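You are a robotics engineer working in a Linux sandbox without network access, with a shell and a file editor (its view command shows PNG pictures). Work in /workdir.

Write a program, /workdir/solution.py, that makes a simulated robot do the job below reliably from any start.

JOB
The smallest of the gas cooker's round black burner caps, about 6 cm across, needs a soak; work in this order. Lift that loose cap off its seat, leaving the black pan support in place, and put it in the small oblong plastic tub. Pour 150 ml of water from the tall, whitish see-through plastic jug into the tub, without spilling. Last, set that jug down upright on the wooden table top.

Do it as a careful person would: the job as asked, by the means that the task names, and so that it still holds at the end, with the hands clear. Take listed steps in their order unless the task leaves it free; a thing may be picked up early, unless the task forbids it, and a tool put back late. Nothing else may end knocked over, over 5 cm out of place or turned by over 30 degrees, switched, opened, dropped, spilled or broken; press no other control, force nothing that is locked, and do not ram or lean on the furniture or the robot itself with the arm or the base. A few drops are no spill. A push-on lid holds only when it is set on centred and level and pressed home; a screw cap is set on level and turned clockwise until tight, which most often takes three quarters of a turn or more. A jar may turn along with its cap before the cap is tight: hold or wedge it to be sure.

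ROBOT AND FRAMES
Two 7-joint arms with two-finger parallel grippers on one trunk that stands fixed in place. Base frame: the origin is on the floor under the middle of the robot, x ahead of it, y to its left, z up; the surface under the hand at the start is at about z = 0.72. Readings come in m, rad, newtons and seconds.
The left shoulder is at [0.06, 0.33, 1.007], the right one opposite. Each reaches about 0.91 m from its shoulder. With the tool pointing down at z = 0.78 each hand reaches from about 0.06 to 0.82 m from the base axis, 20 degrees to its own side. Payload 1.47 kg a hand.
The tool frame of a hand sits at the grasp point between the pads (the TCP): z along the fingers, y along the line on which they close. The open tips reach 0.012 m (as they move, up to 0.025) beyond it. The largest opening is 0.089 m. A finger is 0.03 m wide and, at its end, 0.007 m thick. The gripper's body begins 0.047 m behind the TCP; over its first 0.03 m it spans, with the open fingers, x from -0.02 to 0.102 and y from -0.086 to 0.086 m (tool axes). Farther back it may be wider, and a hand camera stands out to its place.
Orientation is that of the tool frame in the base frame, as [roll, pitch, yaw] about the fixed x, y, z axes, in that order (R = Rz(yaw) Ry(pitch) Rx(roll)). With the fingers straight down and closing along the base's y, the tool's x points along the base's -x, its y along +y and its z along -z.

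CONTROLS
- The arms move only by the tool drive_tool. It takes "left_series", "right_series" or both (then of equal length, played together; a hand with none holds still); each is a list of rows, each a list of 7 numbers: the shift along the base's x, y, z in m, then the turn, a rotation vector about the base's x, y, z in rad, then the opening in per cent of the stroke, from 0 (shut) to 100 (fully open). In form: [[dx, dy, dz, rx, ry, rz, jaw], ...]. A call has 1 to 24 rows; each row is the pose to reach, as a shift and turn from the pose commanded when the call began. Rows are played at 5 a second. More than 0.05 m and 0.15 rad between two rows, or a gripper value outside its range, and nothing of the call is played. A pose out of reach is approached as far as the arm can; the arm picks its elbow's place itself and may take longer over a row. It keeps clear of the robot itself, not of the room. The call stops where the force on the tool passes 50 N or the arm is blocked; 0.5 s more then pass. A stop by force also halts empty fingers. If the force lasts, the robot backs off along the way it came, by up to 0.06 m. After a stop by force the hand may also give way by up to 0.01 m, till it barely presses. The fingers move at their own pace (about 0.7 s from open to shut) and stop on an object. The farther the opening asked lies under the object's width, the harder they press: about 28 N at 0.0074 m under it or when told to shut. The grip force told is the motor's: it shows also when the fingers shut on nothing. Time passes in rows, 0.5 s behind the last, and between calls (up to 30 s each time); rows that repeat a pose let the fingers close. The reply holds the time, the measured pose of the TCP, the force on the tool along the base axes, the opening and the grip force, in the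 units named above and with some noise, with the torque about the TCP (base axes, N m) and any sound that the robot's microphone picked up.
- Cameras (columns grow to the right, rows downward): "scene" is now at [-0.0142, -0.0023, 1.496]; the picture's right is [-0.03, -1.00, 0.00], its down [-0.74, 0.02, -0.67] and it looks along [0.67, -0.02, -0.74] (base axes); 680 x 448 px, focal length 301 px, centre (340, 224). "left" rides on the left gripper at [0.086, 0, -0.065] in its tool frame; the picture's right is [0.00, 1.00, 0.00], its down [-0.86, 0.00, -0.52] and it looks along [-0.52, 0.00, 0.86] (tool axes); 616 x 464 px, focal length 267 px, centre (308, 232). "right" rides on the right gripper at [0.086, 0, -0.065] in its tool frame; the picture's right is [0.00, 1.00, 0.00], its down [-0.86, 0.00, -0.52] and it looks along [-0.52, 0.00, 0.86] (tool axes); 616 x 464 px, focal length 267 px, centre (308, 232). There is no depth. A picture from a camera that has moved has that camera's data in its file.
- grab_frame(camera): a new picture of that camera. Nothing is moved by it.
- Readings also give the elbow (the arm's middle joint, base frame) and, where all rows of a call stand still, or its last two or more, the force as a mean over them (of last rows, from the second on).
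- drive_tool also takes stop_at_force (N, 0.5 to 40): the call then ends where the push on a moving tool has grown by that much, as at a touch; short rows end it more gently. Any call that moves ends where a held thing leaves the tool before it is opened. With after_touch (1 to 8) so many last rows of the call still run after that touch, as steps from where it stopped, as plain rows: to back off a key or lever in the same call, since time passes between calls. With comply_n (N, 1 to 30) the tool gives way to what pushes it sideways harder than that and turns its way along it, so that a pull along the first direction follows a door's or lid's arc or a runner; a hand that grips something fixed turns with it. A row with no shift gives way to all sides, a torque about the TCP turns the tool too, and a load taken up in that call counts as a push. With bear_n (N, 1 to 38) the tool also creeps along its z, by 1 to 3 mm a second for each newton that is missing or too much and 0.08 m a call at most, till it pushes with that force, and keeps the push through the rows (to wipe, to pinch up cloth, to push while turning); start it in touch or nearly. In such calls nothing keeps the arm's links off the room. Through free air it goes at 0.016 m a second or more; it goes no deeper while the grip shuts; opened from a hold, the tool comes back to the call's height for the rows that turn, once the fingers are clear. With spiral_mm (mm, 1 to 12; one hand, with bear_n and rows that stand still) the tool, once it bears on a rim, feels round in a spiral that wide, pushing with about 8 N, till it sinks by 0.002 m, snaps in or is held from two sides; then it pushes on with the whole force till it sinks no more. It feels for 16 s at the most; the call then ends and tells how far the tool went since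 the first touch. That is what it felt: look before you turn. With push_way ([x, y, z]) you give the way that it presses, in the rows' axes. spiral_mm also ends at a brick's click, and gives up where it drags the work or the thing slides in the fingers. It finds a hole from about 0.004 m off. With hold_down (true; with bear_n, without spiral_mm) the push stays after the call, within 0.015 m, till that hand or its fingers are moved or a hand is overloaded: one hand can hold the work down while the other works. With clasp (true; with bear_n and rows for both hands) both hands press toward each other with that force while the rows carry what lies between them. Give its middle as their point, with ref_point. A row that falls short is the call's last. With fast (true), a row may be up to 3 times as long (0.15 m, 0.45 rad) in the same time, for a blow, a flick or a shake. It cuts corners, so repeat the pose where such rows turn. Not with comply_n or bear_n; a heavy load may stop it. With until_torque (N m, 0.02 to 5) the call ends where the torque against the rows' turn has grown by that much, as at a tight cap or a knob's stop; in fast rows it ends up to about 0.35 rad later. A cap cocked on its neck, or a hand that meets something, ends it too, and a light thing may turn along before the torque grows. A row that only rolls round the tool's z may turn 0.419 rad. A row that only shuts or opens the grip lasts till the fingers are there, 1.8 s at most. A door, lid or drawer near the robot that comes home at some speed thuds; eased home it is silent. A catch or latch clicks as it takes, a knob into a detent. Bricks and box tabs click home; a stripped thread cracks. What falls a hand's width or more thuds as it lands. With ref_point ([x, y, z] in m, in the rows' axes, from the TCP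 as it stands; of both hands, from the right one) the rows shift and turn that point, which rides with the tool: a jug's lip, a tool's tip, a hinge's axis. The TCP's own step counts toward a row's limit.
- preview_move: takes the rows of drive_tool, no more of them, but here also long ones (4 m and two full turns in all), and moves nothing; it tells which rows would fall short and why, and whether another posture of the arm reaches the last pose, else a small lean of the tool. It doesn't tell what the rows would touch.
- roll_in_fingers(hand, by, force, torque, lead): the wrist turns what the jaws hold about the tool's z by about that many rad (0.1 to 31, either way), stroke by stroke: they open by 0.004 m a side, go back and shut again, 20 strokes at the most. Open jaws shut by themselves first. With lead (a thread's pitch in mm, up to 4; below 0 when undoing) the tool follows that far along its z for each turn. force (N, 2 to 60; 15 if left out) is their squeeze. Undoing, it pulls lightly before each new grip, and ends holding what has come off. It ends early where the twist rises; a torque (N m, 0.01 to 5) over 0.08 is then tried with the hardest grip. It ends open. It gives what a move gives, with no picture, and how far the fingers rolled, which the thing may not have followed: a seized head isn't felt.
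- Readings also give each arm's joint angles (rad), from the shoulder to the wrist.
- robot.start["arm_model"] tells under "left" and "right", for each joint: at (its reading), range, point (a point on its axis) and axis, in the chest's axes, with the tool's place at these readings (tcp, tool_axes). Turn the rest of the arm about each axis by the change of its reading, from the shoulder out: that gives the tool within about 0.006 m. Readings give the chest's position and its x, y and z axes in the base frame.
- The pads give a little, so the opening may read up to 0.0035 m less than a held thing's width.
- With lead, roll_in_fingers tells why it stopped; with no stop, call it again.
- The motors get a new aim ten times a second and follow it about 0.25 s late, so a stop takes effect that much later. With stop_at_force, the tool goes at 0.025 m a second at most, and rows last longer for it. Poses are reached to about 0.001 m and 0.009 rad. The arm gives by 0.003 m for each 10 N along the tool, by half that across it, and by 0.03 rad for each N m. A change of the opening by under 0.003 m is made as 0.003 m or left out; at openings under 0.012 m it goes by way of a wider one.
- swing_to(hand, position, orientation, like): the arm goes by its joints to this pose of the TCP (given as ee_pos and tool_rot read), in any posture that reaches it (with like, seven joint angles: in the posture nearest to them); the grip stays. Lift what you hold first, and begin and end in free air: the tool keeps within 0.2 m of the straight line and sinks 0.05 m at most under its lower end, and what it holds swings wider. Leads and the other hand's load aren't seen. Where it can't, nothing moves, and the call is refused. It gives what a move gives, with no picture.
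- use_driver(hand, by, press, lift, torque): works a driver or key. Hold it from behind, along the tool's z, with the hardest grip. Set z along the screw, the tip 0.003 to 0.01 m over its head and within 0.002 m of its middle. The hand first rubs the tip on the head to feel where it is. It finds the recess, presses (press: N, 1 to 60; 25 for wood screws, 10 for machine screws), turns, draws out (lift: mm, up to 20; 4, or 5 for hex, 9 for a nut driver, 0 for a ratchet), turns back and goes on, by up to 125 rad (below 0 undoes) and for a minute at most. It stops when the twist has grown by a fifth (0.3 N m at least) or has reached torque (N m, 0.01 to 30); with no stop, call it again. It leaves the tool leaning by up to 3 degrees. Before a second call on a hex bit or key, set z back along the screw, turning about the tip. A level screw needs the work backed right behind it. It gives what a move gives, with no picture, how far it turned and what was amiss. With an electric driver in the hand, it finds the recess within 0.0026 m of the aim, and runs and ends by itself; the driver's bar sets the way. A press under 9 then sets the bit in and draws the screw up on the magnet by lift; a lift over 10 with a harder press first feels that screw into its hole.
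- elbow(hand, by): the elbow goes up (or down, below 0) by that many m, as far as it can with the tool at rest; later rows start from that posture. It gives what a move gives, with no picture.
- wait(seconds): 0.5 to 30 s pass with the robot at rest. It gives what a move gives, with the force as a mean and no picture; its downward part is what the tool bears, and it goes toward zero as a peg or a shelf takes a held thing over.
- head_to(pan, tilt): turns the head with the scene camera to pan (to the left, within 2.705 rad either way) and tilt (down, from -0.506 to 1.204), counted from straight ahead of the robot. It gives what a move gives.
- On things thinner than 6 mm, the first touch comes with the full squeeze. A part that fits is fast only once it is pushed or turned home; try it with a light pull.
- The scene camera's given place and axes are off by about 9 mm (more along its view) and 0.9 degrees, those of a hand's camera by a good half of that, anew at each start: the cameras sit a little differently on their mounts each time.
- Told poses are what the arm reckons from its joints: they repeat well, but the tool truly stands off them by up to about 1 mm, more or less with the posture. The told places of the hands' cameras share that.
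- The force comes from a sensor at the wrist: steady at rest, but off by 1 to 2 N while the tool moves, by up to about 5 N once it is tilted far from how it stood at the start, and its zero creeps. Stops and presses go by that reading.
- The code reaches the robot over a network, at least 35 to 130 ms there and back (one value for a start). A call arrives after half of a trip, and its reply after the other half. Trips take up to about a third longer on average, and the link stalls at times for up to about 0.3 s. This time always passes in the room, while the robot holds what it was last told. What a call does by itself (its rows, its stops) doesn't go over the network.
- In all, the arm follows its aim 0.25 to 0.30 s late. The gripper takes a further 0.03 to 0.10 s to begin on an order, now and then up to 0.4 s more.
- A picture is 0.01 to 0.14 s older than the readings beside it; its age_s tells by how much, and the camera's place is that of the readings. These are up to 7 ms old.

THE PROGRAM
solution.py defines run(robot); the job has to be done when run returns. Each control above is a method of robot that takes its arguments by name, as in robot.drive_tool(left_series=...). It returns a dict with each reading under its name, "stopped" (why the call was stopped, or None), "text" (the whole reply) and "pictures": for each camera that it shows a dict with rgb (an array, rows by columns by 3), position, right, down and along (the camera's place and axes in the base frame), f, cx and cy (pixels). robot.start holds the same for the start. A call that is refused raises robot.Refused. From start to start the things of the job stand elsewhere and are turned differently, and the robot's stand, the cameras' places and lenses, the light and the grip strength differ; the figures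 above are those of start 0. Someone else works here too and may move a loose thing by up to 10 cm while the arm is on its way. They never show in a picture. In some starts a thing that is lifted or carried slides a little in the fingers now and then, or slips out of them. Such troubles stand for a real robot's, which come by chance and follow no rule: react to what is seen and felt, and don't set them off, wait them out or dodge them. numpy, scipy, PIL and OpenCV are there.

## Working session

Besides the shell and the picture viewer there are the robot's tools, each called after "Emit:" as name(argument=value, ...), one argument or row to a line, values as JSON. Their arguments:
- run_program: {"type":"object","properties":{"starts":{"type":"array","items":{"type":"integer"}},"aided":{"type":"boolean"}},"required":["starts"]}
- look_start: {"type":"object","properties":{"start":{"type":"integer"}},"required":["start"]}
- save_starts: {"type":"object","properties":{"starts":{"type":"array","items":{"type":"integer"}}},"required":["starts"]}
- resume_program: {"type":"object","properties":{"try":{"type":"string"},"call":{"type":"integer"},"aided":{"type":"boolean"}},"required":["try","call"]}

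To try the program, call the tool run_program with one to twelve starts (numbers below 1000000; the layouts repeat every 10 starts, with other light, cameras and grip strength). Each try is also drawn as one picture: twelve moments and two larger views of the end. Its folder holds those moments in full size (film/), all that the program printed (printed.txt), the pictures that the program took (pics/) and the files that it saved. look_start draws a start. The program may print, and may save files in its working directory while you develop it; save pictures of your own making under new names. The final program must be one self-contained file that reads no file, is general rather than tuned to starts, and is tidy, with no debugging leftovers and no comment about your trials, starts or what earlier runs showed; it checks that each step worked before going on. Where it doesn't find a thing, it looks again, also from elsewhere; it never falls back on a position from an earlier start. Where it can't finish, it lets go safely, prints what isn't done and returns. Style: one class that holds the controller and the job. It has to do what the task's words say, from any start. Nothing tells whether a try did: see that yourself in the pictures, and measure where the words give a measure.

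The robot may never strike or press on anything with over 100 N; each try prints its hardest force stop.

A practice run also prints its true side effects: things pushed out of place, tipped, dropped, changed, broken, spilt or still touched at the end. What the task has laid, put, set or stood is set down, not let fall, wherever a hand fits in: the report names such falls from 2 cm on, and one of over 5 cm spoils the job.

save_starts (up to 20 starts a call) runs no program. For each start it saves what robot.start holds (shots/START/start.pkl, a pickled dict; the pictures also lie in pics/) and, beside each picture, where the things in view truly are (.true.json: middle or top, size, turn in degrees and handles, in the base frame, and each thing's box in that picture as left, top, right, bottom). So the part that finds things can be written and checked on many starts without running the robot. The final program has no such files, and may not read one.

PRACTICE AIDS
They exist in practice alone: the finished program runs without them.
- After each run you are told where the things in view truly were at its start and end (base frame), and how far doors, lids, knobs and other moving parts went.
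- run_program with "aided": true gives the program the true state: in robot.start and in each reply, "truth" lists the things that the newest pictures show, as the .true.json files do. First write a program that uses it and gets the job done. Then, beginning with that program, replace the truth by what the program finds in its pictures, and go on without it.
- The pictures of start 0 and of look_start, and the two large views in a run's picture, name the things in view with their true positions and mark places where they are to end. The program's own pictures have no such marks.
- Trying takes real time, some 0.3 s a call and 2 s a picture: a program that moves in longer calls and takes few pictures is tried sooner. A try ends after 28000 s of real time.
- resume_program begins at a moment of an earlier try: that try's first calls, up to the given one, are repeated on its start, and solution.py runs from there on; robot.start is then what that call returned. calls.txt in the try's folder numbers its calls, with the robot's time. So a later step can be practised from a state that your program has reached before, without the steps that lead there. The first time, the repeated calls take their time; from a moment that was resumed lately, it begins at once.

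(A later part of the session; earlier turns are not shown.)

```bash
cd /workdir; sed -n 420,860p dev/core.py
```

```text
    def tool(self, hand):
        axes = Rotation.from_euler("xyz", self.state[hand + "_tool_rot"]).as_matrix()
        return pose(self.state[hand + "_ee_pos"], axes)

    def opening(self, hand):
        return float(np.clip(self.state[hand + "_opening"], 0, STROKE))

    def load(self):
        """The weight on the left hand at rest, in ml of water, including the sensor's offset."""
        return -self.call("wait", seconds=1.5)["left_mean force"][2] * 1000 / 9.81

    def rows(self, hand, start, poses):
        return [[*map(float, m[:3, 3] - start[:3, 3]), *map(float, turn_of(m[:3, :3] @ start[:3, :3].T)),
                 self.jaw[hand]] for m in poses]

    def play(self, hand, poses, **options):
        """Drives through poses, one a row. Gives the reason if the arm was stopped."""
        start = self.tool(hand)
        size = int(np.ceil(len(poses) / np.ceil(len(poses) / 18)))
        for k in range(0, len(poses), size):
            part = poses[k:k + size]
            if self.call("drive_tool", **{hand + "_series": self.rows(hand, start, part)}, **options)["stopped"]:
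                return self.state["stopped"]
            start = part[-1]
        return None

    def path(self, hand, targets, step, angle):
        poses = [self.tool(hand)]
        for target in targets:
            poses += between(poses[-1], target, step, angle)
        return poses[1:]

    def move(self, hand, *targets, step=0.04, angle=0.13):
        """Goes through free air by way of the targets, and checks that the last one was reached."""
        for _ in range(2):
            stopped = self.play(hand, self.path(hand, targets, step, angle) + [targets[-1]])
            if stopped:
                raise RuntimeError(f"the {hand} arm was stopped: {stopped}")
            miss = np.linalg.inv(self.tool(hand)) @ targets[-1]
            if np.linalg.norm(miss[:3, 3]) < 0.006 and np.linalg.norm(turn_of(miss[:3, :3])) < 0.04:
                return
            targets = targets[-1:]
        raise RuntimeError(f"the {hand} hand fell short of its aim")

    def feel(self, hand, target, step=0.002, force=2.5):
        """Creeps toward a pose and tells whether something was touched on the way."""
        return self.play(hand, self.path(hand, [target], step, 0.02), stop_at_force=force) is not None

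    def grip(self, hand, jaw):
        self.jaw[hand] = jaw
        self.call("drive_tool", **{hand + "_series": [[0, 0, 0, 0, 0, 0, jaw]]})

    def roll_toward(self, hand, target):
        """Rolls the tool in place to face like the target, the way round that its last joint allows."""
        here = self.tool(hand)
        spin = Rotation.from_matrix(here[:3, :3].T @ target[:3, :3]).as_quat()
        joint = self.state[hand + "_joint angles"][6] * (1 if hand == "right" else -1)
        joint += wrap(self.bearing(hand, target) - self.bearing(hand, here))
        angle = wrap(2 * np.arctan2(spin[2], spin[3]))
        if abs(joint + angle) > 3.2:
            angle -= np.copysign(2 * np.pi, joint + angle)
        while abs(angle) > 0.3:
            part, here = np.clip(angle, -2.8, 2.8), self.tool(hand)
            stopped = self.play(hand, between(here, here @ pose(axes=turn([0, 0, part])), 1.0, 0.36))
            if stopped:
                raise RuntimeError(f"the {hand} wrist was stopped: {stopped}")
            angle -= part

    def reaches(self, hand, *targets):
        """Asks the arm whether it can go through these poses from where it is."""
        poses = self.path(hand, targets, 1.0, 1.0)
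        reply = self.robot.preview_move(**{hand + "_series": self.rows(hand, self.tool(hand), poses)})
        return "fall short" not in reply["text"]

    @staticmethod
    def bearing(hand, at):
        x, y, _ = at[:3, 3] - SHOULDER[hand]
        return float(np.arctan2(y, x))

    @staticmethod
    def stretch(hand, at):
        return apart(at, pose(SHOULDER[hand]))

    def from_above(self, hand, place, yaw):
        """The tool pose that points down at a place, leaning outward as little as the reach demands."""
        at = pose(place)
        lean = np.clip((self.stretch(hand, at) - REACH_DOWN) / 0.25, 0, 0.4)
        bearing = self.bearing(hand, at)
        leaning = turn(lean * np.array([np.sin(bearing), -np.cos(bearing), 0]))
        return pose(place, leaning @ turn([0, 0, yaw]) @ FINGERS_DOWN)

    def park(self, hand):
        """Takes an empty hand to where it hides nothing and its camera overlooks the table."""
        here, goal = self.tool(hand), PARK[hand]
        if np.allclose(here, goal, atol=0.02) and self.jaw[hand] == OPEN:
            return
        if here[2, 2] < -0.8:
            up = at_height(here, max(here[2, 3], SEAT + 0.07))
            back = pose([min(0.42 - up[0, 3], 0), 0, 0]) @ up
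            self.move(hand, up, back, pose([*goal[:2, 3], max(here[2, 3], goal[2, 3])], here[:3, :3]))
        else:
            self.move(hand, here @ pose([0, 0, -0.07]), goal)
        self.grip(hand, OPEN)
        orientation = Rotation.from_matrix(goal[:3, :3]).as_euler("xyz")
        self.call("swing_to", hand=hand, position=goal[:3, 3].tolist(), orientation=orientation.tolist(),
                  like=PARK_POSTURE[hand])

    # ----------------------------------------------------------------------------------- looking

    def view(self, camera, picture):
        rgb = cv2.GaussianBlur(np.asarray(picture["rgb"], np.float32), (0, 0), 0.7)
        clear = np.zeros(rgb.shape[:2], np.float32)
        clear[4:-4, 4:-4] = 1
        carrier = camera_pose(picture) if camera == "scene" else self.tool(camera)
        return dict(pose=carrier @ self.mount[camera], f=picture["f"],
                    centre=np.array([picture["cx"], picture["cy"]]) - 0.5,
                    rgb=rgb, red=rgb[..., 0].copy(), blue=rgb[..., 2].copy(), clear=clear)

    def picture(self, camera):
        return self.robot.grab_frame(camera=camera)["pictures"][camera]

    def look(self, camera):
        """A new view, in which the robot's own parts and what it holds are marked as hiding what lies behind."""
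        view, hiding = self.view(camera, self.picture(camera)), []
        for hand in HANDS:
            tool = self.tool(hand)
            if hand == camera:
                parts = finger_boxes(self.opening(hand), FINGER_WITH_LINKS) + [box([0, 0.03], [-0.09, 0.09], [-0.047])]
            else:
                parts = [box([-0.02, 0.03], [-0.07, 0.07], [-0.09, 0.01])]
                joints = [SHOULDER[hand], self.state[hand + "_elbow"], *moved(tool, [[0, 0, -0.27], [0, 0, -0.09]])]
                hiding += [rod(a, b, 0.06) for a, b in zip(joints, joints[1:])]
            hiding += [moved(tool, part) for part in parts + [ring(0.038, 0.011)] * (hand == self.cap_hand)]
        for points in hiding:
            paint(view, view["clear"], points, 0)
        return view

    def calibrate(self, hand):
        """Finds how a hand's camera sits on its mount from where it sees the open fingers.

        The brightest pixels of all its pictures so far show the fingers against a light background.
        """
        fingers = dict(parts=finger_boxes(self.opening(hand), FINGER), channel="red", polarity=-1)
        view, told = self.view(hand, self.picture(hand)), self.told_mount[hand]
        self.brightest[hand] = np.maximum(self.brightest[hand], view["red"])
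        view.update(pose=told, red=self.brightest[hand])
        guesses = [search([view], fingers, [pose(z * UP)], [0.014, 0.012, 0.004], 0.002)[0]
                   for z in np.linspace(-0.018, 0.018, 7)]
        spread = np.array([0.004] * 3 + [0.006] * 3)
        seen, share = best_fit([view], fingers, guesses, spread, told[:3, 3])
        if share < 0.5:
            self.move(hand, pose([0.04, 0, 0.03]) @ self.tool(hand) @ pose(axes=turn([0, 0, 0.4])))
            self.brightest[hand] = np.maximum(self.brightest[hand], self.view(hand, self.picture(hand))["red"])
            raise RuntimeError(f"the {hand} camera does not show the fingers clearly")
        self.mount[hand] = np.linalg.inv(seen) @ told

    def survey(self):
        """Clears the view, calibrates the cameras, and finds the tub, the bare table and the jug."""
        self.call("head_to", pan=HEAD[0], tilt=HEAD[1])
        for hand in HANDS:
            self.park(hand)
            self.calibrate(hand)
        self.mount["scene"] = np.eye(4)
        scene, rough = self.sight_tub(TABLE, 0.02)
        self.tub = self.refine_tub([self.look("left"), self.look("right")], at_height(rough, TABLE), 0.04)
        if self.tub is None:
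            raise RuntimeError("the hand cameras do not see the tub")
        self.mount["scene"] = pose((self.tub[:3, 3] - rough[:3, 3]) @ scene["pose"][:3, :3])
        self.map_table()
        self.jug = self.sight_jug()

    def overlook(self):
        self.call("head_to", pan=HEAD[0], tilt=HEAD[1])
        return self.look("scene")

    def sight(self, shape, guesses, reach, height_doubt=1e-4):
        """Looks for a shape round the guesses with the scene camera, turning the head if need be."""
        spread = np.array([0.01, 0.01, height_doubt, 1e-4, 1e-4, 0.15])
        for pan, tilt in ((None, None), (0.45, 0.85), (-0.25, 0.85), HEAD):
            if pan is not None:
                self.call("head_to", pan=pan, tilt=tilt)
            view, best, merit = self.look("scene"), None, 0.5
            for guess in guesses:
                near, score = search([view], shape, [guess], [*reach, 0], 0.008 if shape is CAP else 0.012)
                found, share = fit([view], shape, near, spread, reach=4)
                if score * share > merit:
                    best, merit = found, score * share
            if best is not None:
                return view, best
        raise RuntimeError(f"the scene camera does not show the {shape['name']}")

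    def sight_tub(self, height, doubt=1e-4):
        guesses = [upright(WORKTOP + height * UP, k * np.pi / 12) for k in range(12)]
        return self.sight(TUB, guesses, (0.33, 0.55), doubt)

    def refine_tub(self, views, guess, reach):
        """The tub's pose from a search round a guess, or None."""
        turned = [upright(guess[:3, 3], yaw_of(guess) + k * np.pi / 12) for k in range(-2, 3)]
        near = [search([view], TUB, turned, [reach, reach, 0], 0.01)[0] for view in views]
        tub, share = best_fit(views, TUB, near + [guess], np.array([0.01, 0.01, 0.0005, 1e-4, 1e-4, 0.15]), reach=10)
        return tub if share > 0.5 else None

    def find_tub(self):
        """Looks for the tub anew and tells whether it still stands where it stood."""
        views = [self.look(camera) for camera in ("scene", self.cap_hand or "right")]
        if self.jug_in_hand is not None:
            for view in views:
                paint(view, view["clear"], moved(self.held_jug(), JUG["parts"][0]), 0)
        tub = self.refine_tub(views, self.tub, 0.13)
        if tub is None:
            tub = self.sight_tub(self.tub[2, 3])[1]
        still = apart(tub, self.tub) < 0.015 and abs(wrap(yaw_of(tub) - yaw_of(self.tub), np.pi)) < 0.12
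        seen_from_near = apart(views[1]["pose"], tub) < 0.15
        if seen_from_near or not still:
            self.tub = tub
        return still

    def sight_jug(self):
        """The standing jug's rough pose. Its handle is taken to face the robot until a hand looks."""
        guesses = [pose(WORKTOP + z * UP) for z in (FRAME_TOP, self.tub[2, 3])]
        return self.sight(JUG_BODY, guesses, (0.33, 0.55))[1]

    def follow_jug(self):
        """Looks for the standing jug anew. While an arm hides it, the place where it was last seen holds."""
        if self.jug_in_hand is None:
            with suppress(RuntimeError):
                self.jug = self.sight_jug()

    def sight_cap(self):
        """The cap's rough pose. Once moved, it is a new dark patch on the table or else lies by its burner."""
        if self.burner is None:
            return self.sight(CAP, [at_height(self.jug, z) for z in (SEAT, self.tub[2, 3])], (0.25, 0.25))[1]
        scene = self.overlook()
        uv = project(scene, CELLS)
        table = cv2.dilate(self.room_map, np.ones((17, 17), np.uint8)) > 0
        dark = table & (sample(scene["clear"], uv) > 0.5) & (sample(scene["red"], uv) < 0.55 * self.table_red)
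        patch = cv2.GaussianBlur(np.float32(dark), (0, 0), 0.02 / CELL)
        cell = np.unravel_index(patch.argmax(), patch.shape)
        return pose([*CELLS[cell][:2], self.tub[2, 3]] if patch[cell] > 0.2 else self.burner[:3, 3])

    def map_table(self):
        """Marks the cells that have the colour of the wood in front of the robot, and those under the tub."""
        scene = self.overlook()
        uv = project(scene, CELLS)
        self.table_red = sample(scene["red"] * scene["clear"], uv)
        colour = np.log(sample(cv2.medianBlur(scene["rgb"], 5), uv) + 8)
        clear = sample(scene["clear"], uv) > 0.5
        distance = np.linalg.norm(CELLS[..., :2] - self.tub[:2, 3], axis=-1)
        in_front = (np.abs(CELLS - [0.38, 0.15, TABLE]) < [0.12, 0.3, 1]).all(-1)
        tint = colour - np.median(colour[clear & in_front & (distance > 0.11)], 0)
        red, green, blue = np.moveaxis(tint, -1, 0)
        wood = clear & (np.abs(red - green) < 0.09) & (np.abs(blue - green) < 0.16) & (green > -0.6)
        under_tub = np.zeros_like(scene["clear"])
        paint(scene, under_tub, moved(self.tub, TUB["parts"][0] * [1.25, 1.2, 1]), 1)
        wood = cv2.medianBlur((wood | (sample(under_tub, uv) > 0.5)).astype(np.uint8), 5)
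        wood[[0, -1]] = wood[:, [0, -1]] = 0
        wood = cv2.morphologyEx(wood, cv2.MORPH_OPEN, np.ones((9, 9), np.uint8))
        regions = cv2.connectedComponents(wood, connectivity=4)[1]
        table = regions == regions.flat[distance.argmin()]
        inside, outside = (cv2.distanceTransform(m.astype(np.uint8), cv2.DIST_L2, 5) for m in (table, ~table))
        self.room_map = (inside - outside) * CELL

    def room(self, points):
        """The least distance from any of the points, seen from above, to what is not bare table."""
        return float(sample(self.room_map, (points[None, :, 1::-1] - CELLS[0, 0, 1::-1]) / CELL).min())

    def beyond_tub(self, points):
        """How far outside the tub's rim the points are, seen from above."""
        return (np.abs(moved(np.linalg.inv(self.tub), points)[..., :2]) - TUB["parts"][0].max(0)[:2]).max(-1)

    def bare_spot(self, near, radius):
        """The place on the table nearest to a wish with so much room, away from the job's loose things."""
        things = [(self.tub, 0.11)]
        if self.jug_in_hand is None:
            things.append((self.jug, 0.18))
        if self.cap is not None and self.cap_hand is None and self.beyond_tub(self.cap[:3, 3]) > 0:
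            things.append((self.cap, 0.15))
        room = self.room_map
        for thing, margin in things:
            room = np.minimum(room, np.linalg.norm(CELLS[..., :2] - thing[:2, 3], axis=-1) - margin)
        cost = np.linalg.norm(CELLS[..., :2] - near, axis=-1) + 20 * np.maximum(radius - room, 0)
        cell = np.unravel_index(cost.argmin(), cost.shape)
        if room[cell] < 0.7 * radius:
            raise RuntimeError("there is no free place on the table")
        return np.array([*CELLS[cell][:2], self.tub[2, 3]])

    # ----------------------------------------------------------------------------------- the cap

    def cap_into_tub(self):
        """Ends when the cap is seen in the tub. One that fell in is taken again and laid down properly."""
        for _ in range(3):
            if self.cap_hand and not self.holds_cap():
                self.cap_hand, self.cap_fell = None, True
            if self.cap_hand is None:
                self.clear_view()
                self.find_tub()
                if not self.cap_fell and self.cap_in_tub():
                    return
                self.cap, self.cap_fell = self.sight_cap(), False
                self.take_cap()
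            self.deliver_cap()
        raise RuntimeError("the cap is not in the tub")

    def clear_view(self):
        self.park("right")
        if self.jug_in_hand is None:
            self.park("left")

    def holds_cap(self):
        return abs(self.opening(self.cap_hand) - 2 * CAP_RADIUS) < 0.008

    def cap_in_tub(self):
        """Whether the scene camera shows the cap on the tub's floor."""
        view = self.look("scene")
        cap, score = search([view], CAP, [raised(self.tub, 0.003)], [0.06, 0.06, 0], 0.006)
        x, y, _ = moved(np.linalg.inv(self.tub), cap[:3, 3])
        return score > 0.6 and abs(x) < 0.03 and abs(y) < 0.055

    def clear_jug_from(self, hand, poses, margin=0.025):
        """Lifts the jug aside, if the right hand would pass too near it on its way through the poses."""
        if hand == "right" and self.jug_in_hand is None:
            way = [m for a, b in zip(poses, poses[1:]) for m in between(a, b, 0.02, 0.3)]
            points = np.vstack([moved(m, HAND_OUTLINE) for m in way])[:, :2]
            body, handle = moved(self.jug, [[0, 0, 0], [-0.1, 0, 0]])[:, :2]
            if min(np.linalg.norm(points - body, axis=1).min() - 0.062,
                   np.linalg.norm(points - handle, axis=1).min() - 0.03) < margin:
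                self.take_jug()
        if self.jug_in_hand is not None and apart(self.held_jug(), ASIDE) > 0.02:
            self.carry_jug(ASIDE)

    def take_cap(self):
        """Finds the cap from near, wherever it lies, grips it by its rim and lifts it clear of the cooker."""
        hand = "right"
        if self.on_table() and self.stretch("left", self.cap) < REACH_DOWN - 0.03 and apart(self.cap, self.jug) > 0.22:
            if max(self.stretch("right", self.tub), self.stretch("right", self.cap)) > REACH_DOWN:
                hand = "left"
                self.put_jug_back()
                self.move(hand, self.from_above(hand, PARK[hand][:3, 3], -np.pi / 2))
        self.approach_cap(hand)
        for _ in range(20):
            before = self.cap
            self.hover(hand)
            self.refine_cap(self.look(hand), 0.05)
            if apart(self.cap, before) < 0.006:
                if self.grip_yaw(hand) is not None:
                    self.close_on_cap(hand)
                    return
                self.slide_cap(hand)
        raise RuntimeError("the fingers find no room round the cap")

    def on_table(self):
        return self.cap[2, 3] < HOB - 0.025

    def seated(self):
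        return not self.on_table() and (self.burner is None or apart(self.cap, self.burner) < 0.012)

    def floor_height(self):
        """The height of what a dropped cap lies on."""
        return self.tub[2, 3] if self.on_table() else HOB

    def cap_top(self):
        """The highest that the cap can reach, if it leans on something."""
        return 2 * self.cap[2, 3] - self.floor_height() + 0.011

    def lies_flat(self):
        return self.cap[2, 3] < self.floor_height() + 0.007

    def bars_from(self, at):
        """How far off the z axis of a pose, along its x and y, the bars and the bare burner's edge are."""
        points = np.linspace(BARS[:, 0], BARS[:, 1], 60).reshape(-1, 3)
        if self.lies_flat():
            points = np.vstack([points, ring(0.022, 0)])
        return np.abs(moved(np.linalg.inv(at) @ self.burner, points)[:, :2])

    def yaw_among_bars(self):
        """The yaw with which the cap can be gripped and lifted without touching the pan support, or None."""
        def room(yaw):
            beyond = np.abs(self.bars_from(upright(self.cap[:3, 3], yaw)) - [0, 0.045]) - [0.016, 0.008]
            return np.linalg.norm(np.maximum(beyond, 0), axis=1).min() - BAR_RADIUS

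        best = max(np.radians(np.arange(-120, 60, 3)), key=lambda a: min(room(a), 0.008) - 0.004 * abs(a - CAP_YAW))
        free = np.linalg.norm(self.bars_from(self.cap), axis=1).min() > CAP_RADIUS + BAR_RADIUS - 0.001
        return best if self.seated() or (free and room(best) > 0.002 and self.lies_flat()) else None

    def yaw_on_table(self, hand):
        """The yaw with which the hand gets down to the cap clear of the tub and of other things, or None."""
        def cramp(yaw):
            fingers = moved(upright(self.cap[:3, 3], yaw), box([-0.016, 0, 0.016], [-0.056, -0.04, 0.04, 0.056], [0]))
            return max(0.02 - np.abs(self.beyond_tub(fingers) + 0.004).min(), 0)

        best = self.roomy_yaw(hand, self.cap, ALL_ROUND, [5 * cramp(yaw) for yaw in ALL_ROUND])
        free = self.beyond_tub(self.cap[:3, 3]) < 0 or self.room(moved(upright(self.cap[:3, 3], best), HAND_OUTLINE)) > 0
        return best if free and cramp(best) < 0.006 and self.lies_flat() else None

    def grip_yaw(self, hand):
        if self.on_table():
            return self.yaw_on_table(hand)
        return CAP_YAW if self.burner is None else self.yaw_among_bars()

    def sliding_yaw(self, hand):
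        return self.roomy_yaw(hand, self.cap, ALL_ROUND) if self.on_table() else CAP_YAW

    def grasp_pose(self, hand):
        """The tool pose at the cap's underside, turned for gripping it or, where that fails, for sliding it."""
        yaw = self.grip_yaw(hand)
        return self.from_above(hand, self.cap[:3, 3], self.sliding_yaw(hand) if yaw is None else yaw)

    def approach_cap(self, hand):
        """Brings the hand over the cap from the robot's side, and looks at it and at the pan support."""
        over = raised(self.grasp_pose(hand), 0.07)
        first_look = pose([-0.015, -0.04 if hand == "right" else 0.02, 0.04]) @ over
        self.follow_jug()
        gate = pose([min(over[0, 3], self.jug[0, 3] - 0.23), first_look[1, 3], SEAT + 0.13], over[:3, :3])
        self.clear_jug_from(hand, [gate, first_look, over])
        self.roll_toward(hand, over)
        self.move(hand, gate, first_look)
        view = self.look(hand)
        self.refine_cap(view, 0.11)
        if self.burner is None and not self.on_table():
            turned = [upright(self.cap[:3, 3], yaw) for yaw in np.radians(np.arange(-45, 46, 3))]
            self.burner = search([view], SUPPORT, turned, [0, 0, 0], 0.004)[0]
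            x, y, _ = np.moveaxis(moved(np.linalg.inv(self.burner), CELLS), -1, 0)
            off_cooker = np.max([KNOB_TIPS - x, COOKER_SIDES[0] - y, y - COOKER_SIDES[1]], 0)
            self.room_map = np.minimum(self.room_map, np.float32(off_cooker))

    def refine_cap(self, view, reach):
        """Fits the cap in a hand camera's view. Once dropped, it may lie aslant or stand on its edge."""
        if self.on_table() and apart(self.cap, self.tub) > 0.06:
            paint(view, view["clear"], moved(self.tub, TUB["parts"][0]), 0)
        elif not self.on_table() and self.burner is not None:
            for bar in SUPPORT["parts"]:
                paint(view, view["clear"], moved(self.burner, bar), 0)
        heights = [self.floor_height()] if self.on_table() else [HOB, SEAT, SEAT + 0.012]
        flat = [at_height(self.cap, z) for z in heights]
        cases = [(flat, 0.01, 0), (flat, 0.15, 0.04)]
        for bases, tilt in ((flat[:2], 0.4), (flat[:1], 0.9), (flat[:1], np.pi / 2)):
            lying = [upright(CAP_RADIUS * np.sin(tilt) * UP, yaw, tilt) for yaw in ALL_ROUND[::2]]
            cases.append(([base @ m for base in bases for m in lying], 0.2, 0.04 + 0.1 * np.sin(tilt)))
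        best, merit = None, 0.4
        for guesses, slant, handicap in cases:
            found = sorted((search([view], CAP, [m], [reach, reach, 0], 0.005) for m in guesses), key=lambda r: -r[1])
```

```bash
cd /workdir; sed -n 860,1300p dev/core.py
```

```text
            found = sorted((search([view], CAP, [m], [reach, reach, 0], 0.005) for m in guesses), key=lambda r: -r[1])
            for near, _ in found[:5]:
                cap, share = fit([view], CAP, near, np.array([0.01] * 3 + [slant, slant, 1e-4]), reach=10)
                face = sample(view["clear"], project(view, moved(cap, ring(0.015, 0.005)))[None]).mean()
                score = share * min(0.5 + face, 1) - handicap
                if score > merit:
                    best, merit = cap, score
        if best is None:
            raise RuntimeError("the hand camera does not show the cap")
        self.cap = pose(moved(best, 0.0055 * UP) - 0.0055 * UP)

    def hover(self, hand):
        """Holds the open fingers over the cap, with the jug out of the way there and on the way out."""
        grasp = self.grasp_pose(hand)
        self.clear_jug_from(hand, [self.tool(hand), grasp] + self.way_out(hand, grasp) * self.seated(), 0.012)
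        self.roll_toward(hand, grasp)
        self.jaw[hand] = ROUND_CAP if self.on_table() or self.seated() else CLOSE_TO_CAP
        around = self.tub[2, 3] + (0.075 if self.grip_yaw(hand) is None else 0.03) if self.on_table() else PRONG_TOP
        self.move(hand, at_height(grasp, 0.036 + max(self.cap_top(), around)))

    def roomier_place(self):
        """Where, a short slide away, the fingers have more room round the cap."""
        place = self.cap[:3, 3]
        if self.on_table():
            side = np.sign(self.beyond_tub(place))
            return max(place + grid([0.05, 0.05, 0], 0.005), key=lambda p: min(
                self.room(p[None]) - 0.03, side * self.beyond_tub(p), 0.08) - 0.1 * np.linalg.norm(p - place))
        if apart(self.cap, self.burner) < 0.028:
            return self.burner[:3, 3]
        return moved(self.burner, toward_roomy_gap(*moved(np.linalg.inv(self.burner), place)[:2]))

    def tips_fit(self, at):
        """Whether the shut fingers can stand at a pose beside the things that surround the cap."""
        if self.on_table():
            return min(self.room(at[None, :3, 3]), abs(self.beyond_tub(at[:3, 3]))) > 0.024
        return np.linalg.norm(self.bars_from(at), axis=1).min() > BAR_RADIUS + 0.018

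    def slide_cap(self, hand):
        """Slides the cap toward a roomier place with the shut fingertips on it, as far as they can go."""
        place, goal, yaw = self.cap[:3, 3], self.roomier_place(), self.sliding_yaw(hand)
        shift = (goal - place) * [1, 1, 0]
        axes = max((self.from_above(hand, p, yaw)[:3, :3] for p in (place, goal)), key=lambda m: m[2, 2])

        def share(offset):
            free = [self.tips_fit(pose(place + offset + k * shift, axes)) for k in np.linspace(0, 1, 21)]
            return (np.cumprod(free).sum() - 1) / 20

        offsets = [d + 0.011 * UP for d in grid([0.027, 0.027, 0], 0.003) if np.linalg.norm(d) < 0.028]
        offset = max(offsets, key=lambda d: np.linalg.norm(shift) * share(d) - 0.4 * np.linalg.norm(d[:2]))
        if share(offset) <= 0:
            raise RuntimeError("the fingertips do not get at the cap")
        shift *= share(offset)
        top = pose(place + offset, axes) @ pose([0, 0, -0.012 - finger_advance(0)])
        above = at_height(top, self.tool(hand)[2, 3])
        self.clear_jug_from(hand, [above, pose(shift) @ above], 0.012)
        self.grip(hand, SHUT)
        self.move(hand, above, step=0.015)
        touched = self.feel(hand, raised(top, -0.02), step=0.004, force=2.0)
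        if touched and self.tool(hand)[2, 3] < self.cap_top() + 0.04:
            self.play(hand, self.path(hand, [pose(shift) @ self.tool(hand)], 0.003, 0.1), bear_n=4.0)
            self.cap = at_height(pose(place + shift), self.floor_height())
        self.move(hand, at_height(self.tool(hand), above[2, 3]), step=0.015)

    def close_on_cap(self, hand):
        """Lowers the fingers past the cap's rim, as far as what it lies on lets them, shuts them and lifts."""
        grasp = self.grasp_pose(hand)
        advance = finger_advance(2 * CAP_RADIUS) - finger_advance(self.opening(hand))
        grasp = grasp @ pose([0, 0, 0.006 + CAP_RADIUS * abs(grasp[2, 1]) - 0.012 - finger_advance(2 * CAP_RADIUS)])
        self.move(hand, at_height(grasp, 0.025 + (self.tub[2, 3] + 0.035 if self.on_table() else PRONG_TOP)))
        if self.feel(hand, grasp if self.seated() else at_height(grasp, self.floor_height() + 0.008), step=0.003):
            if self.tool(hand)[2, 3] > grasp[2, 3] + 0.008:
                self.move(hand, raised(grasp, 0.08), step=0.015)
                raise RuntimeError("the fingers met something beside the cap")
            self.move(hand, raised(self.tool(hand), advance))
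        self.grip(hand, SHUT)
        self.cap_hand = hand
        if not self.holds_cap():
            self.cap_hand = None
            self.grip(hand, CLOSE_TO_CAP)
            raise RuntimeError("the fingers did not close on the cap")
        lifted = at_height(self.tool(hand), self.carry_height(self.on_table()))
        self.move(hand, raised(self.tool(hand), 0.008), raised(self.tool(hand), 0.016), lifted, step=0.009)
        if not self.on_table():
            self.move(hand, *self.way_out(hand, lifted), step=0.03)

    def way_out(self, hand, start):
        """The way off the cooker, with the hand's flat side to the jug, and down toward the table."""
        x, y, _ = self.burner[:3, 3]
        lane, high = max(start[1, 3], y + 0.004), self.carry_height(False)
        places = [(start[0, 3], lane, high), (x - 0.2, lane, high), (x - 0.28, lane - 0.035, self.carry_height(True))]
        return [self.from_above(hand, place, -np.pi / 2) for place in places]

    def carry_height(self, over_table):
        """The height of the tool that carries the cap just clear of the tub, or of the pan support."""
        return 0.031 + (self.tub[2, 3] + TUB_HEIGHT if over_table else PRONG_TOP)

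    def roomy_yaw(self, hand, place, yaws, penalties=0.0):
        """Of the yaws within the wrist's range, the one that keeps the lowered hand clearest of things."""
        yaws = np.asarray(yaws, float)
        rooms = [min(0.07, self.room(moved(upright(place[:3, 3], yaw), HAND_OUTLINE))) for yaw in yaws]
        strain = np.abs(wrap(yaws - self.bearing(hand, place) - (0.15 if hand == "right" else -0.15)))
        return float(yaws[np.argmax(np.array(rooms) - penalties - 0.002 * strain - (strain > 2.85))])

    def deliver_cap(self):
        """Lays the held cap in the tub, or on the table for the other hand if the tub is out of reach."""
        hand = self.cap_hand
        for _ in range(4):
            if self.stretch(hand, self.tub) > REACH_DOWN:
                self.put_cap_down()
                return
            askew = np.tile(np.radians(np.arange(-25, 26, 5)), 2)
            yaws = yaw_of(self.tub) + askew + np.repeat([0, np.pi], len(askew) // 2)
            yaw = self.roomy_yaw(hand, self.tub, yaws, 0.03 * np.abs(askew))
            self.bring_cap(self.from_above(hand, self.tub[:3, 3], yaw))
            if self.check_tub_below():
                self.lay_cap(self.from_above(hand, self.tub[:3, 3] + 0.002 * UP, yaw))
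                return
        raise RuntimeError("the tub keeps moving")

    def check_tub_below(self):
        """Whether the tub is still under the held cap. Where it is hidden, the hand backs off to look."""
        for _ in range(2):
            with suppress(RuntimeError):
                return self.find_tub()
            self.move(self.cap_hand, pose([-0.05, 0, 0.08]) @ self.tool(self.cap_hand), step=0.03)
        return self.find_tub()

    def put_cap_down(self):
        """Lays a held cap on a bare part of the table, between the hands."""
        hand = self.cap_hand
        if hand and self.holds_cap():
            spot = self.bare_spot([0.37, 0.15], 0.09)
            floor = self.from_above(hand, spot, self.roomy_yaw(hand, pose(spot), ALL_ROUND))
            self.bring_cap(floor)
            self.lay_cap(floor)

    def bring_cap(self, floor):
        """Carries the cap low over the table to above a place, turning it where the hand has room."""
        hand, height = self.cap_hand, self.carry_height(True)
        start = at_height(self.tool(hand), height)
        if self.burner is not None:
            start[0, 3] = min(start[0, 3], self.burner[0, 3] - 0.25)
        self.follow_jug()
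        self.clear_jug_from(hand, [start, pose(start[:3, 3], floor[:3, :3]), floor])
        self.move(hand, start, step=0.02)
        self.roll_toward(hand, floor)
        self.move(hand, at_height(floor, height), step=0.03)

    def lay_cap(self, floor):
        """Lowers the cap until it is felt to touch, and lets go."""
        hand = self.cap_hand
        resting = floor @ pose([0, 0, -0.012 - finger_advance(2 * CAP_RADIUS)])
        self.move(hand, at_height(resting, self.tool(hand)[2, 3]), raised(resting, TUB_HEIGHT + 0.007), step=0.02)
        touched = self.feel(hand, raised(resting, 0.026), step=0.005, force=3.0)
        if touched or not self.feel(hand, raised(resting, -0.012)) or not self.holds_cap():
            self.move(hand, at_height(floor, self.carry_height(True)), step=0.02)
            raise RuntimeError("the cap did not come to rest where it should")
        self.grip(hand, CLOSE_TO_CAP)
        self.cap, self.cap_hand = pose(floor[:3, 3]), None
        self.move(hand, raised(self.tool(hand), 0.06), step=0.015)

    # ----------------------------------------------------------------------------------- the jug

    def held_jug(self):
        return self.tool("left") @ self.jug_in_hand

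    def holding(self, jug):
        """The tool pose that puts the held jug in a pose."""
        return jug @ np.linalg.inv(self.jug_in_hand)

    def pinches_handle(self):
        return abs(self.opening("left") - HANDLE_WIDTH) < 0.003

    def check_jug(self):
        """A handle that has slid past the pads may still hang on a finger, so the weight decides."""
        if self.jug_in_hand is not None and not self.pinches_handle() and self.load() < self.unladen + EMPTY_JUG / 2:
            self.jug_in_hand = None
            raise RuntimeError("the jug has left the hand")

    def grip_is_sound(self):
        """Whether the handle, when it was last seen, was still well within the pads."""
        return self.pinches_handle() and np.linalg.norm(moved(self.jug_in_hand, HANDLE_GRIP[:3, 3])) < 0.013

    def refine_jug(self, guess, reach, yaws):
        """The standing jug's pose as the left camera shows it. The handle counts as much as the whole."""
        view = self.look("left")
        body, _ = search([view], JUG_BODY, [guess], [reach, reach, 0], 0.008)
        turned = [upright(body[:3, 3], yaw_of(guess) + yaw) for yaw in yaws]
        near, _ = max((search([view], JUG, [m], [0.012, 0.012, 0.004], 0.004) for m in turned),
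                      key=lambda r: r[1] + contrast(view, JUG_HANDLE, r[0], np.zeros((1, 3)), 0.003)[0])
        jug, share = fit([view], JUG, near, np.array([0.005, 0.005, 0.003, 0.002, 0.002, 0.1]), reach=12)
        if share < 0.5:
            raise RuntimeError("the hand camera does not show the jug")
        return upright(jug[:3, 3], yaw_of(jug))

    def take_jug(self):
        """Grips the upright part of the handle from the side, just under its bend, and lifts the jug.

        A jug that has slid in the fingers is first stood back where it came from, and taken anew.
        """
        if self.jug_in_hand is not None:
            self.watch_jug()
            if self.grip_is_sound():
                return
            self.put_jug_back()
        self.park("left")
        self.follow_jug()
        self.move("left", self.jug @ pose([0.02, 0.22, 0.06]) @ HANDLE_GRIP)
        jug = self.refine_jug(self.jug, 0.12, np.radians(np.arange(-60, 61, 7.5)))
        for gap in (0.13, 0.06):
            for _ in range(3):
                self.jaw["left"] = OPEN if gap > 0.1 else ROUND_HANDLE
                self.move("left", jug @ pose([0, gap, 0]) @ HANDLE_GRIP, step=0.025)
                before, jug = jug, self.refine_jug(jug, 0.016, np.radians([-6, -3, 0, 3, 6]))
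                if apart(jug, before) < 0.005:
                    break
        self.jug = jug
        self.move("left", jug @ pose([0, 0.045, 0]) @ HANDLE_GRIP, step=0.01)
        self.unladen = self.load()
        if self.feel("left", jug @ HANDLE_GRIP, step=0.004, force=3.0):
            raise RuntimeError("the fingers met something beside the handle")
        self.grip("left", SHUT)
        if not self.pinches_handle():
            self.grip("left", ROUND_HANDLE)
            raise RuntimeError("the fingers did not close on the handle")
        self.jug_in_hand = np.linalg.inv(HANDLE_GRIP)
        self.move("left", raised(self.tool("left"), 0.01), raised(self.tool("left"), 0.04), step=0.008)
        if self.volume is None:
            self.volume = self.expected = self.load() - self.unladen - EMPTY_JUG
        self.watch_jug()

    def watch_jug(self):
        """Measures how the jug sits in the fingers now, and gives the view that shows it."""
        self.check_jug()
        view = self.look("left")
        spread, pivot = np.array([0.002, 0.003, 0.004, 0.04, 0.025, 0.04]), HANDLE_GRIP[:3, 3]
        jug, share = fit([view], JUG, self.held_jug(), spread, pivot, reach=16)
        if share < 0.7:
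            slides = [pose([0, y, 0]) @ pose(pivot, turn([roll, 0, 0])) @ pose(-pivot) @ pose(axes=turn([0, 0, spin]))
                      for y in (-0.008, 0, 0.008) for roll in (-0.12, 0, 0.12) for spin in (-0.2, -0.1, 0, 0.1)]
            jug, share = best_fit([view], JUG, [jug] + [self.held_jug() @ m for m in slides], spread, pivot, reach=16)
        if share < 0.45:
            raise RuntimeError("the hand camera does not show how the jug is held")
        self.jug_in_hand = np.linalg.inv(self.tool("left")) @ jug
        return view

    def carry_jug(self, goal):
        """Takes the held jug to a pose, high enough to pass over the cooker and the tub."""
        jug = self.held_jug()
        targets = [goal]
        if apart(jug, goal) > 0.05:
            height = max(jug[2, 3], goal[2, 3], PRONG_TOP + 0.02)
            targets = [at_height(jug, height), at_height(goal, height), goal]
        self.move("left", *map(self.holding, targets), step=0.025, angle=0.07)
        self.check_jug()

    def right_jug(self):
        """Tips the held jug back where it is, high enough for its foot to swing over the tub."""
        jug, here = self.held_jug(), self.tool("left")
        if tilt_of(jug) > 2 * CARRY_TILT:
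            high = at_height(here, max(here[2, 3], self.tub[2, 3] + TUB_HEIGHT + 0.23))
            level = self.holding(upright(jug[:3, 3], yaw_of(jug), CARRY_TILT))
            self.move("left", high, pose(high[:3, 3], level[:3, :3]), step=0.02, angle=0.09)

    def headings(self, jug_at):
        """Headings for a held jug, of which jug_at gives the pose, those first that suit the arm best."""
        def strain(heading):
            wrist = jug_at(heading) @ HANDLE_GRIP @ pose([0, 0, -0.25])
            return abs(self.stretch("left", wrist) - 0.38)
        return sorted(np.radians(np.arange(-90, 21, 10)), key=strain)

    def stand_jug(self):
        """Stands the held jug on a bare part of the table."""
        self.check_jug()
        if self.jug_in_hand is None:
            return
        self.right_jug()
        for _ in range(3):
            spot = self.bare_spot([0.44, 0.12], 0.085)
            options = (upright(spot, heading) for heading in self.headings(lambda h: upright(spot, h)))
            goal = next((m for m in options if self.reaches("left", self.holding(raised(m, 0.14)), self.holding(m))),
                        None)
            if goal is None:
                raise RuntimeError("the arm does not reach a free place on the table")
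            self.carry_jug(raised(goal, TUB_HEIGHT + 0.03))
            self.find_tub()
            if apart(self.tub, goal) > 0.175:
                break
        self.lower_jug(goal)

    def put_jug_back(self):
        """Frees the left hand by standing the jug where it was taken from."""
        if self.jug_in_hand is not None:
            self.right_jug()
            self.carry_jug(raised(self.jug, 0.04))
            self.lower_jug(self.jug)
            self.park("left")

    def lower_jug(self, goal):
        """Lowers the jug until it is felt to stand, lets go and takes the hand away."""
        self.watch_jug()
        self.carry_jug(raised(goal, 0.014))
        if not self.feel("left", self.holding(raised(goal, -0.015)), step=0.0015, force=2.0):
            self.carry_jug(raised(goal, 0.08))
            raise RuntimeError("the jug did not come to rest")
        self.jug = upright(self.held_jug()[:3, 3], yaw_of(self.held_jug()))
        self.grip("left", ROUND_HANDLE)
        self.jug_in_hand = None
        free = self.jug @ pose([0, 0, -0.002]) @ HANDLE_GRIP
        self.move("left", free, free @ pose([0, 0, -0.07]), step=0.01)

    # --------------------------------------------------------------------------------- the water

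    def pouring(self, heading, tilt):
        """The jug's pose with its lip over the tub, as low as it clears the rim and the table."""
        lip = self.tub[:3, 3] - 0.012 * np.array([np.cos(heading), np.sin(heading), 0])
        jug = upright(lip, heading, tilt) @ pose(-JUG_LIP)
        x, y, z = moved(np.linalg.inv(self.tub) @ jug, JUG_SKIN).T
        over_tub = (np.abs(x) < 0.075) & (np.abs(y) < 0.103)
        return raised(jug, (np.where(over_tub, TUB_HEIGHT, 0.004) - z).max() + 0.013 + 0.02 * np.cos(tilt) ** 2)

    def tip_to(self, tilt, angle=0.09):
        """Tips the jug over the tub, keeping its heading and its lip's place."""
        now, heading = tilt_of(self.held_jug()), yaw_of(self.held_jug())
        tilts = np.linspace(now, tilt, int(abs(tilt - now) / angle) + 2)[1:]
        self.move("left", *(self.holding(self.pouring(heading, t)) for t in tilts), angle=0.14)
        self.check_jug()

    def face_tub(self):
        """Brings the jug to the tub, nearly upright, from a side where it has room to lie down."""
        headings = self.headings(lambda h: self.pouring(h, 0.7))
        rooms = {h: self.room(moved(self.pouring(h, 1.3), JUG["parts"][0])) for h in headings}
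        for heading in sorted(headings, key=lambda h: rooms[h] < min(0.05, max(rooms[h] for h in headings[:4]))):
            way = [self.pouring(heading, tilt) for tilt in (CARRY_TILT, 0.8, 1.45)]
            if self.reaches("left", *map(self.holding, [at_height(way[0], PRONG_TOP + 0.02)] + way)):
                self.carry_jug(way[0])
                return
        raise RuntimeError("the arm cannot tip the jug over the tub")

    def check_aim(self):
        self.watch_jug()
        if not self.grip_is_sound():
            raise RuntimeError("the handle has slid in the fingers")
        if not self.find_tub():
            raise RuntimeError("the tub was moved")

    def read_water(self):
        """Measures the water by its line, sought near what weight and flow tell; failing that, by those."""
        self.tip_to(READ_TILT)
        load = self.load()
        weighed = self.expected if self.tare is None else load - self.tare
        guess = self.expected + (0.15 if self.line_seen else 0.5) * (weighed - self.expected)
        view = self.watch_jug()
        for count in range(2, 13):
            view["rgb"] += (self.look("left")["rgb"] - view["rgb"]) / count
            seen = water_in_view(view, self.held_jug(), guess - 90, guess + 90)
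            if seen is not None:
                break
        now = guess if seen is None else seen
        self.poured += self.volume - (now if self.line_seen else guess)
        if self.line_seen:
            self.crest_error += brim_tilt(self.expected) - brim_tilt(now)
        self.volume, self.expected, self.tare = now, now, load - now
        self.line_seen |= seen is not None

    def pour(self):
        """Pours most of the amount, measures what went, and tops up until it is right."""
        self.take_jug()
        self.right_jug()
        self.find_tub()
        self.face_tub()
        self.check_aim()
        for _ in range(6):
            self.read_water()
            missing = WANTED - self.poured
            if missing < 4:
                return
            self.dispense(missing - 20 if missing > 50 else missing)
        raise RuntimeError("the water does not run as it should")

    def dispense(self, amount):
        """Tips the jug until, by the flow law, the amount has run out."""
        goal = self.volume - amount
        self.tip_to(brim_tilt(self.volume) + self.crest_error - np.radians(5))
        self.check_aim()
        aim = brim_tilt(goal - 10) + self.crest_error
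        while self.expected > goal + 1 and aim < np.pi / 2:
            clock, tilt = self.state["clock"], tilt_of(self.held_jug())
            excess, missing = self.expected - capacity(tilt - self.crest_error), self.expected - goal
            if excess < missing + 4:
                self.tip_to(aim, angle=0.012)
                aim += 0.003
            else:
                seconds = FLOW_TIME * np.log(excess / (excess - missing)) - 1.0
                if seconds < 0.5:
                    break
                self.call("wait", seconds=float(seconds))
            times = np.arange(clock, self.state["clock"], 0.05)
            for t in np.interp(times, [clock, self.state["clock"] - 0.5], [tilt, tilt_of(self.held_jug())]):
                self.expected -= max(self.expected - capacity(t - self.crest_error), 0) * 0.05 / FLOW_TIME

    # ----------------------------------------------------------------------------------- the end

    def finish(self):
        self.stand_jug()
        self.clear_view()
        jug, share = fit([self.look("left"), self.look("scene")], JUG, self.jug, np.array([0.005] * 3 + [0.02] * 3))
        if share < 0.4 or jug[2, 2] < 0.99 or abs(jug[2, 3] - self.tub[2, 3]) > 0.015:
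            raise RuntimeError("the jug is not seen standing on the table")


def run(robot):
    CapSoaker(robot).run()
```

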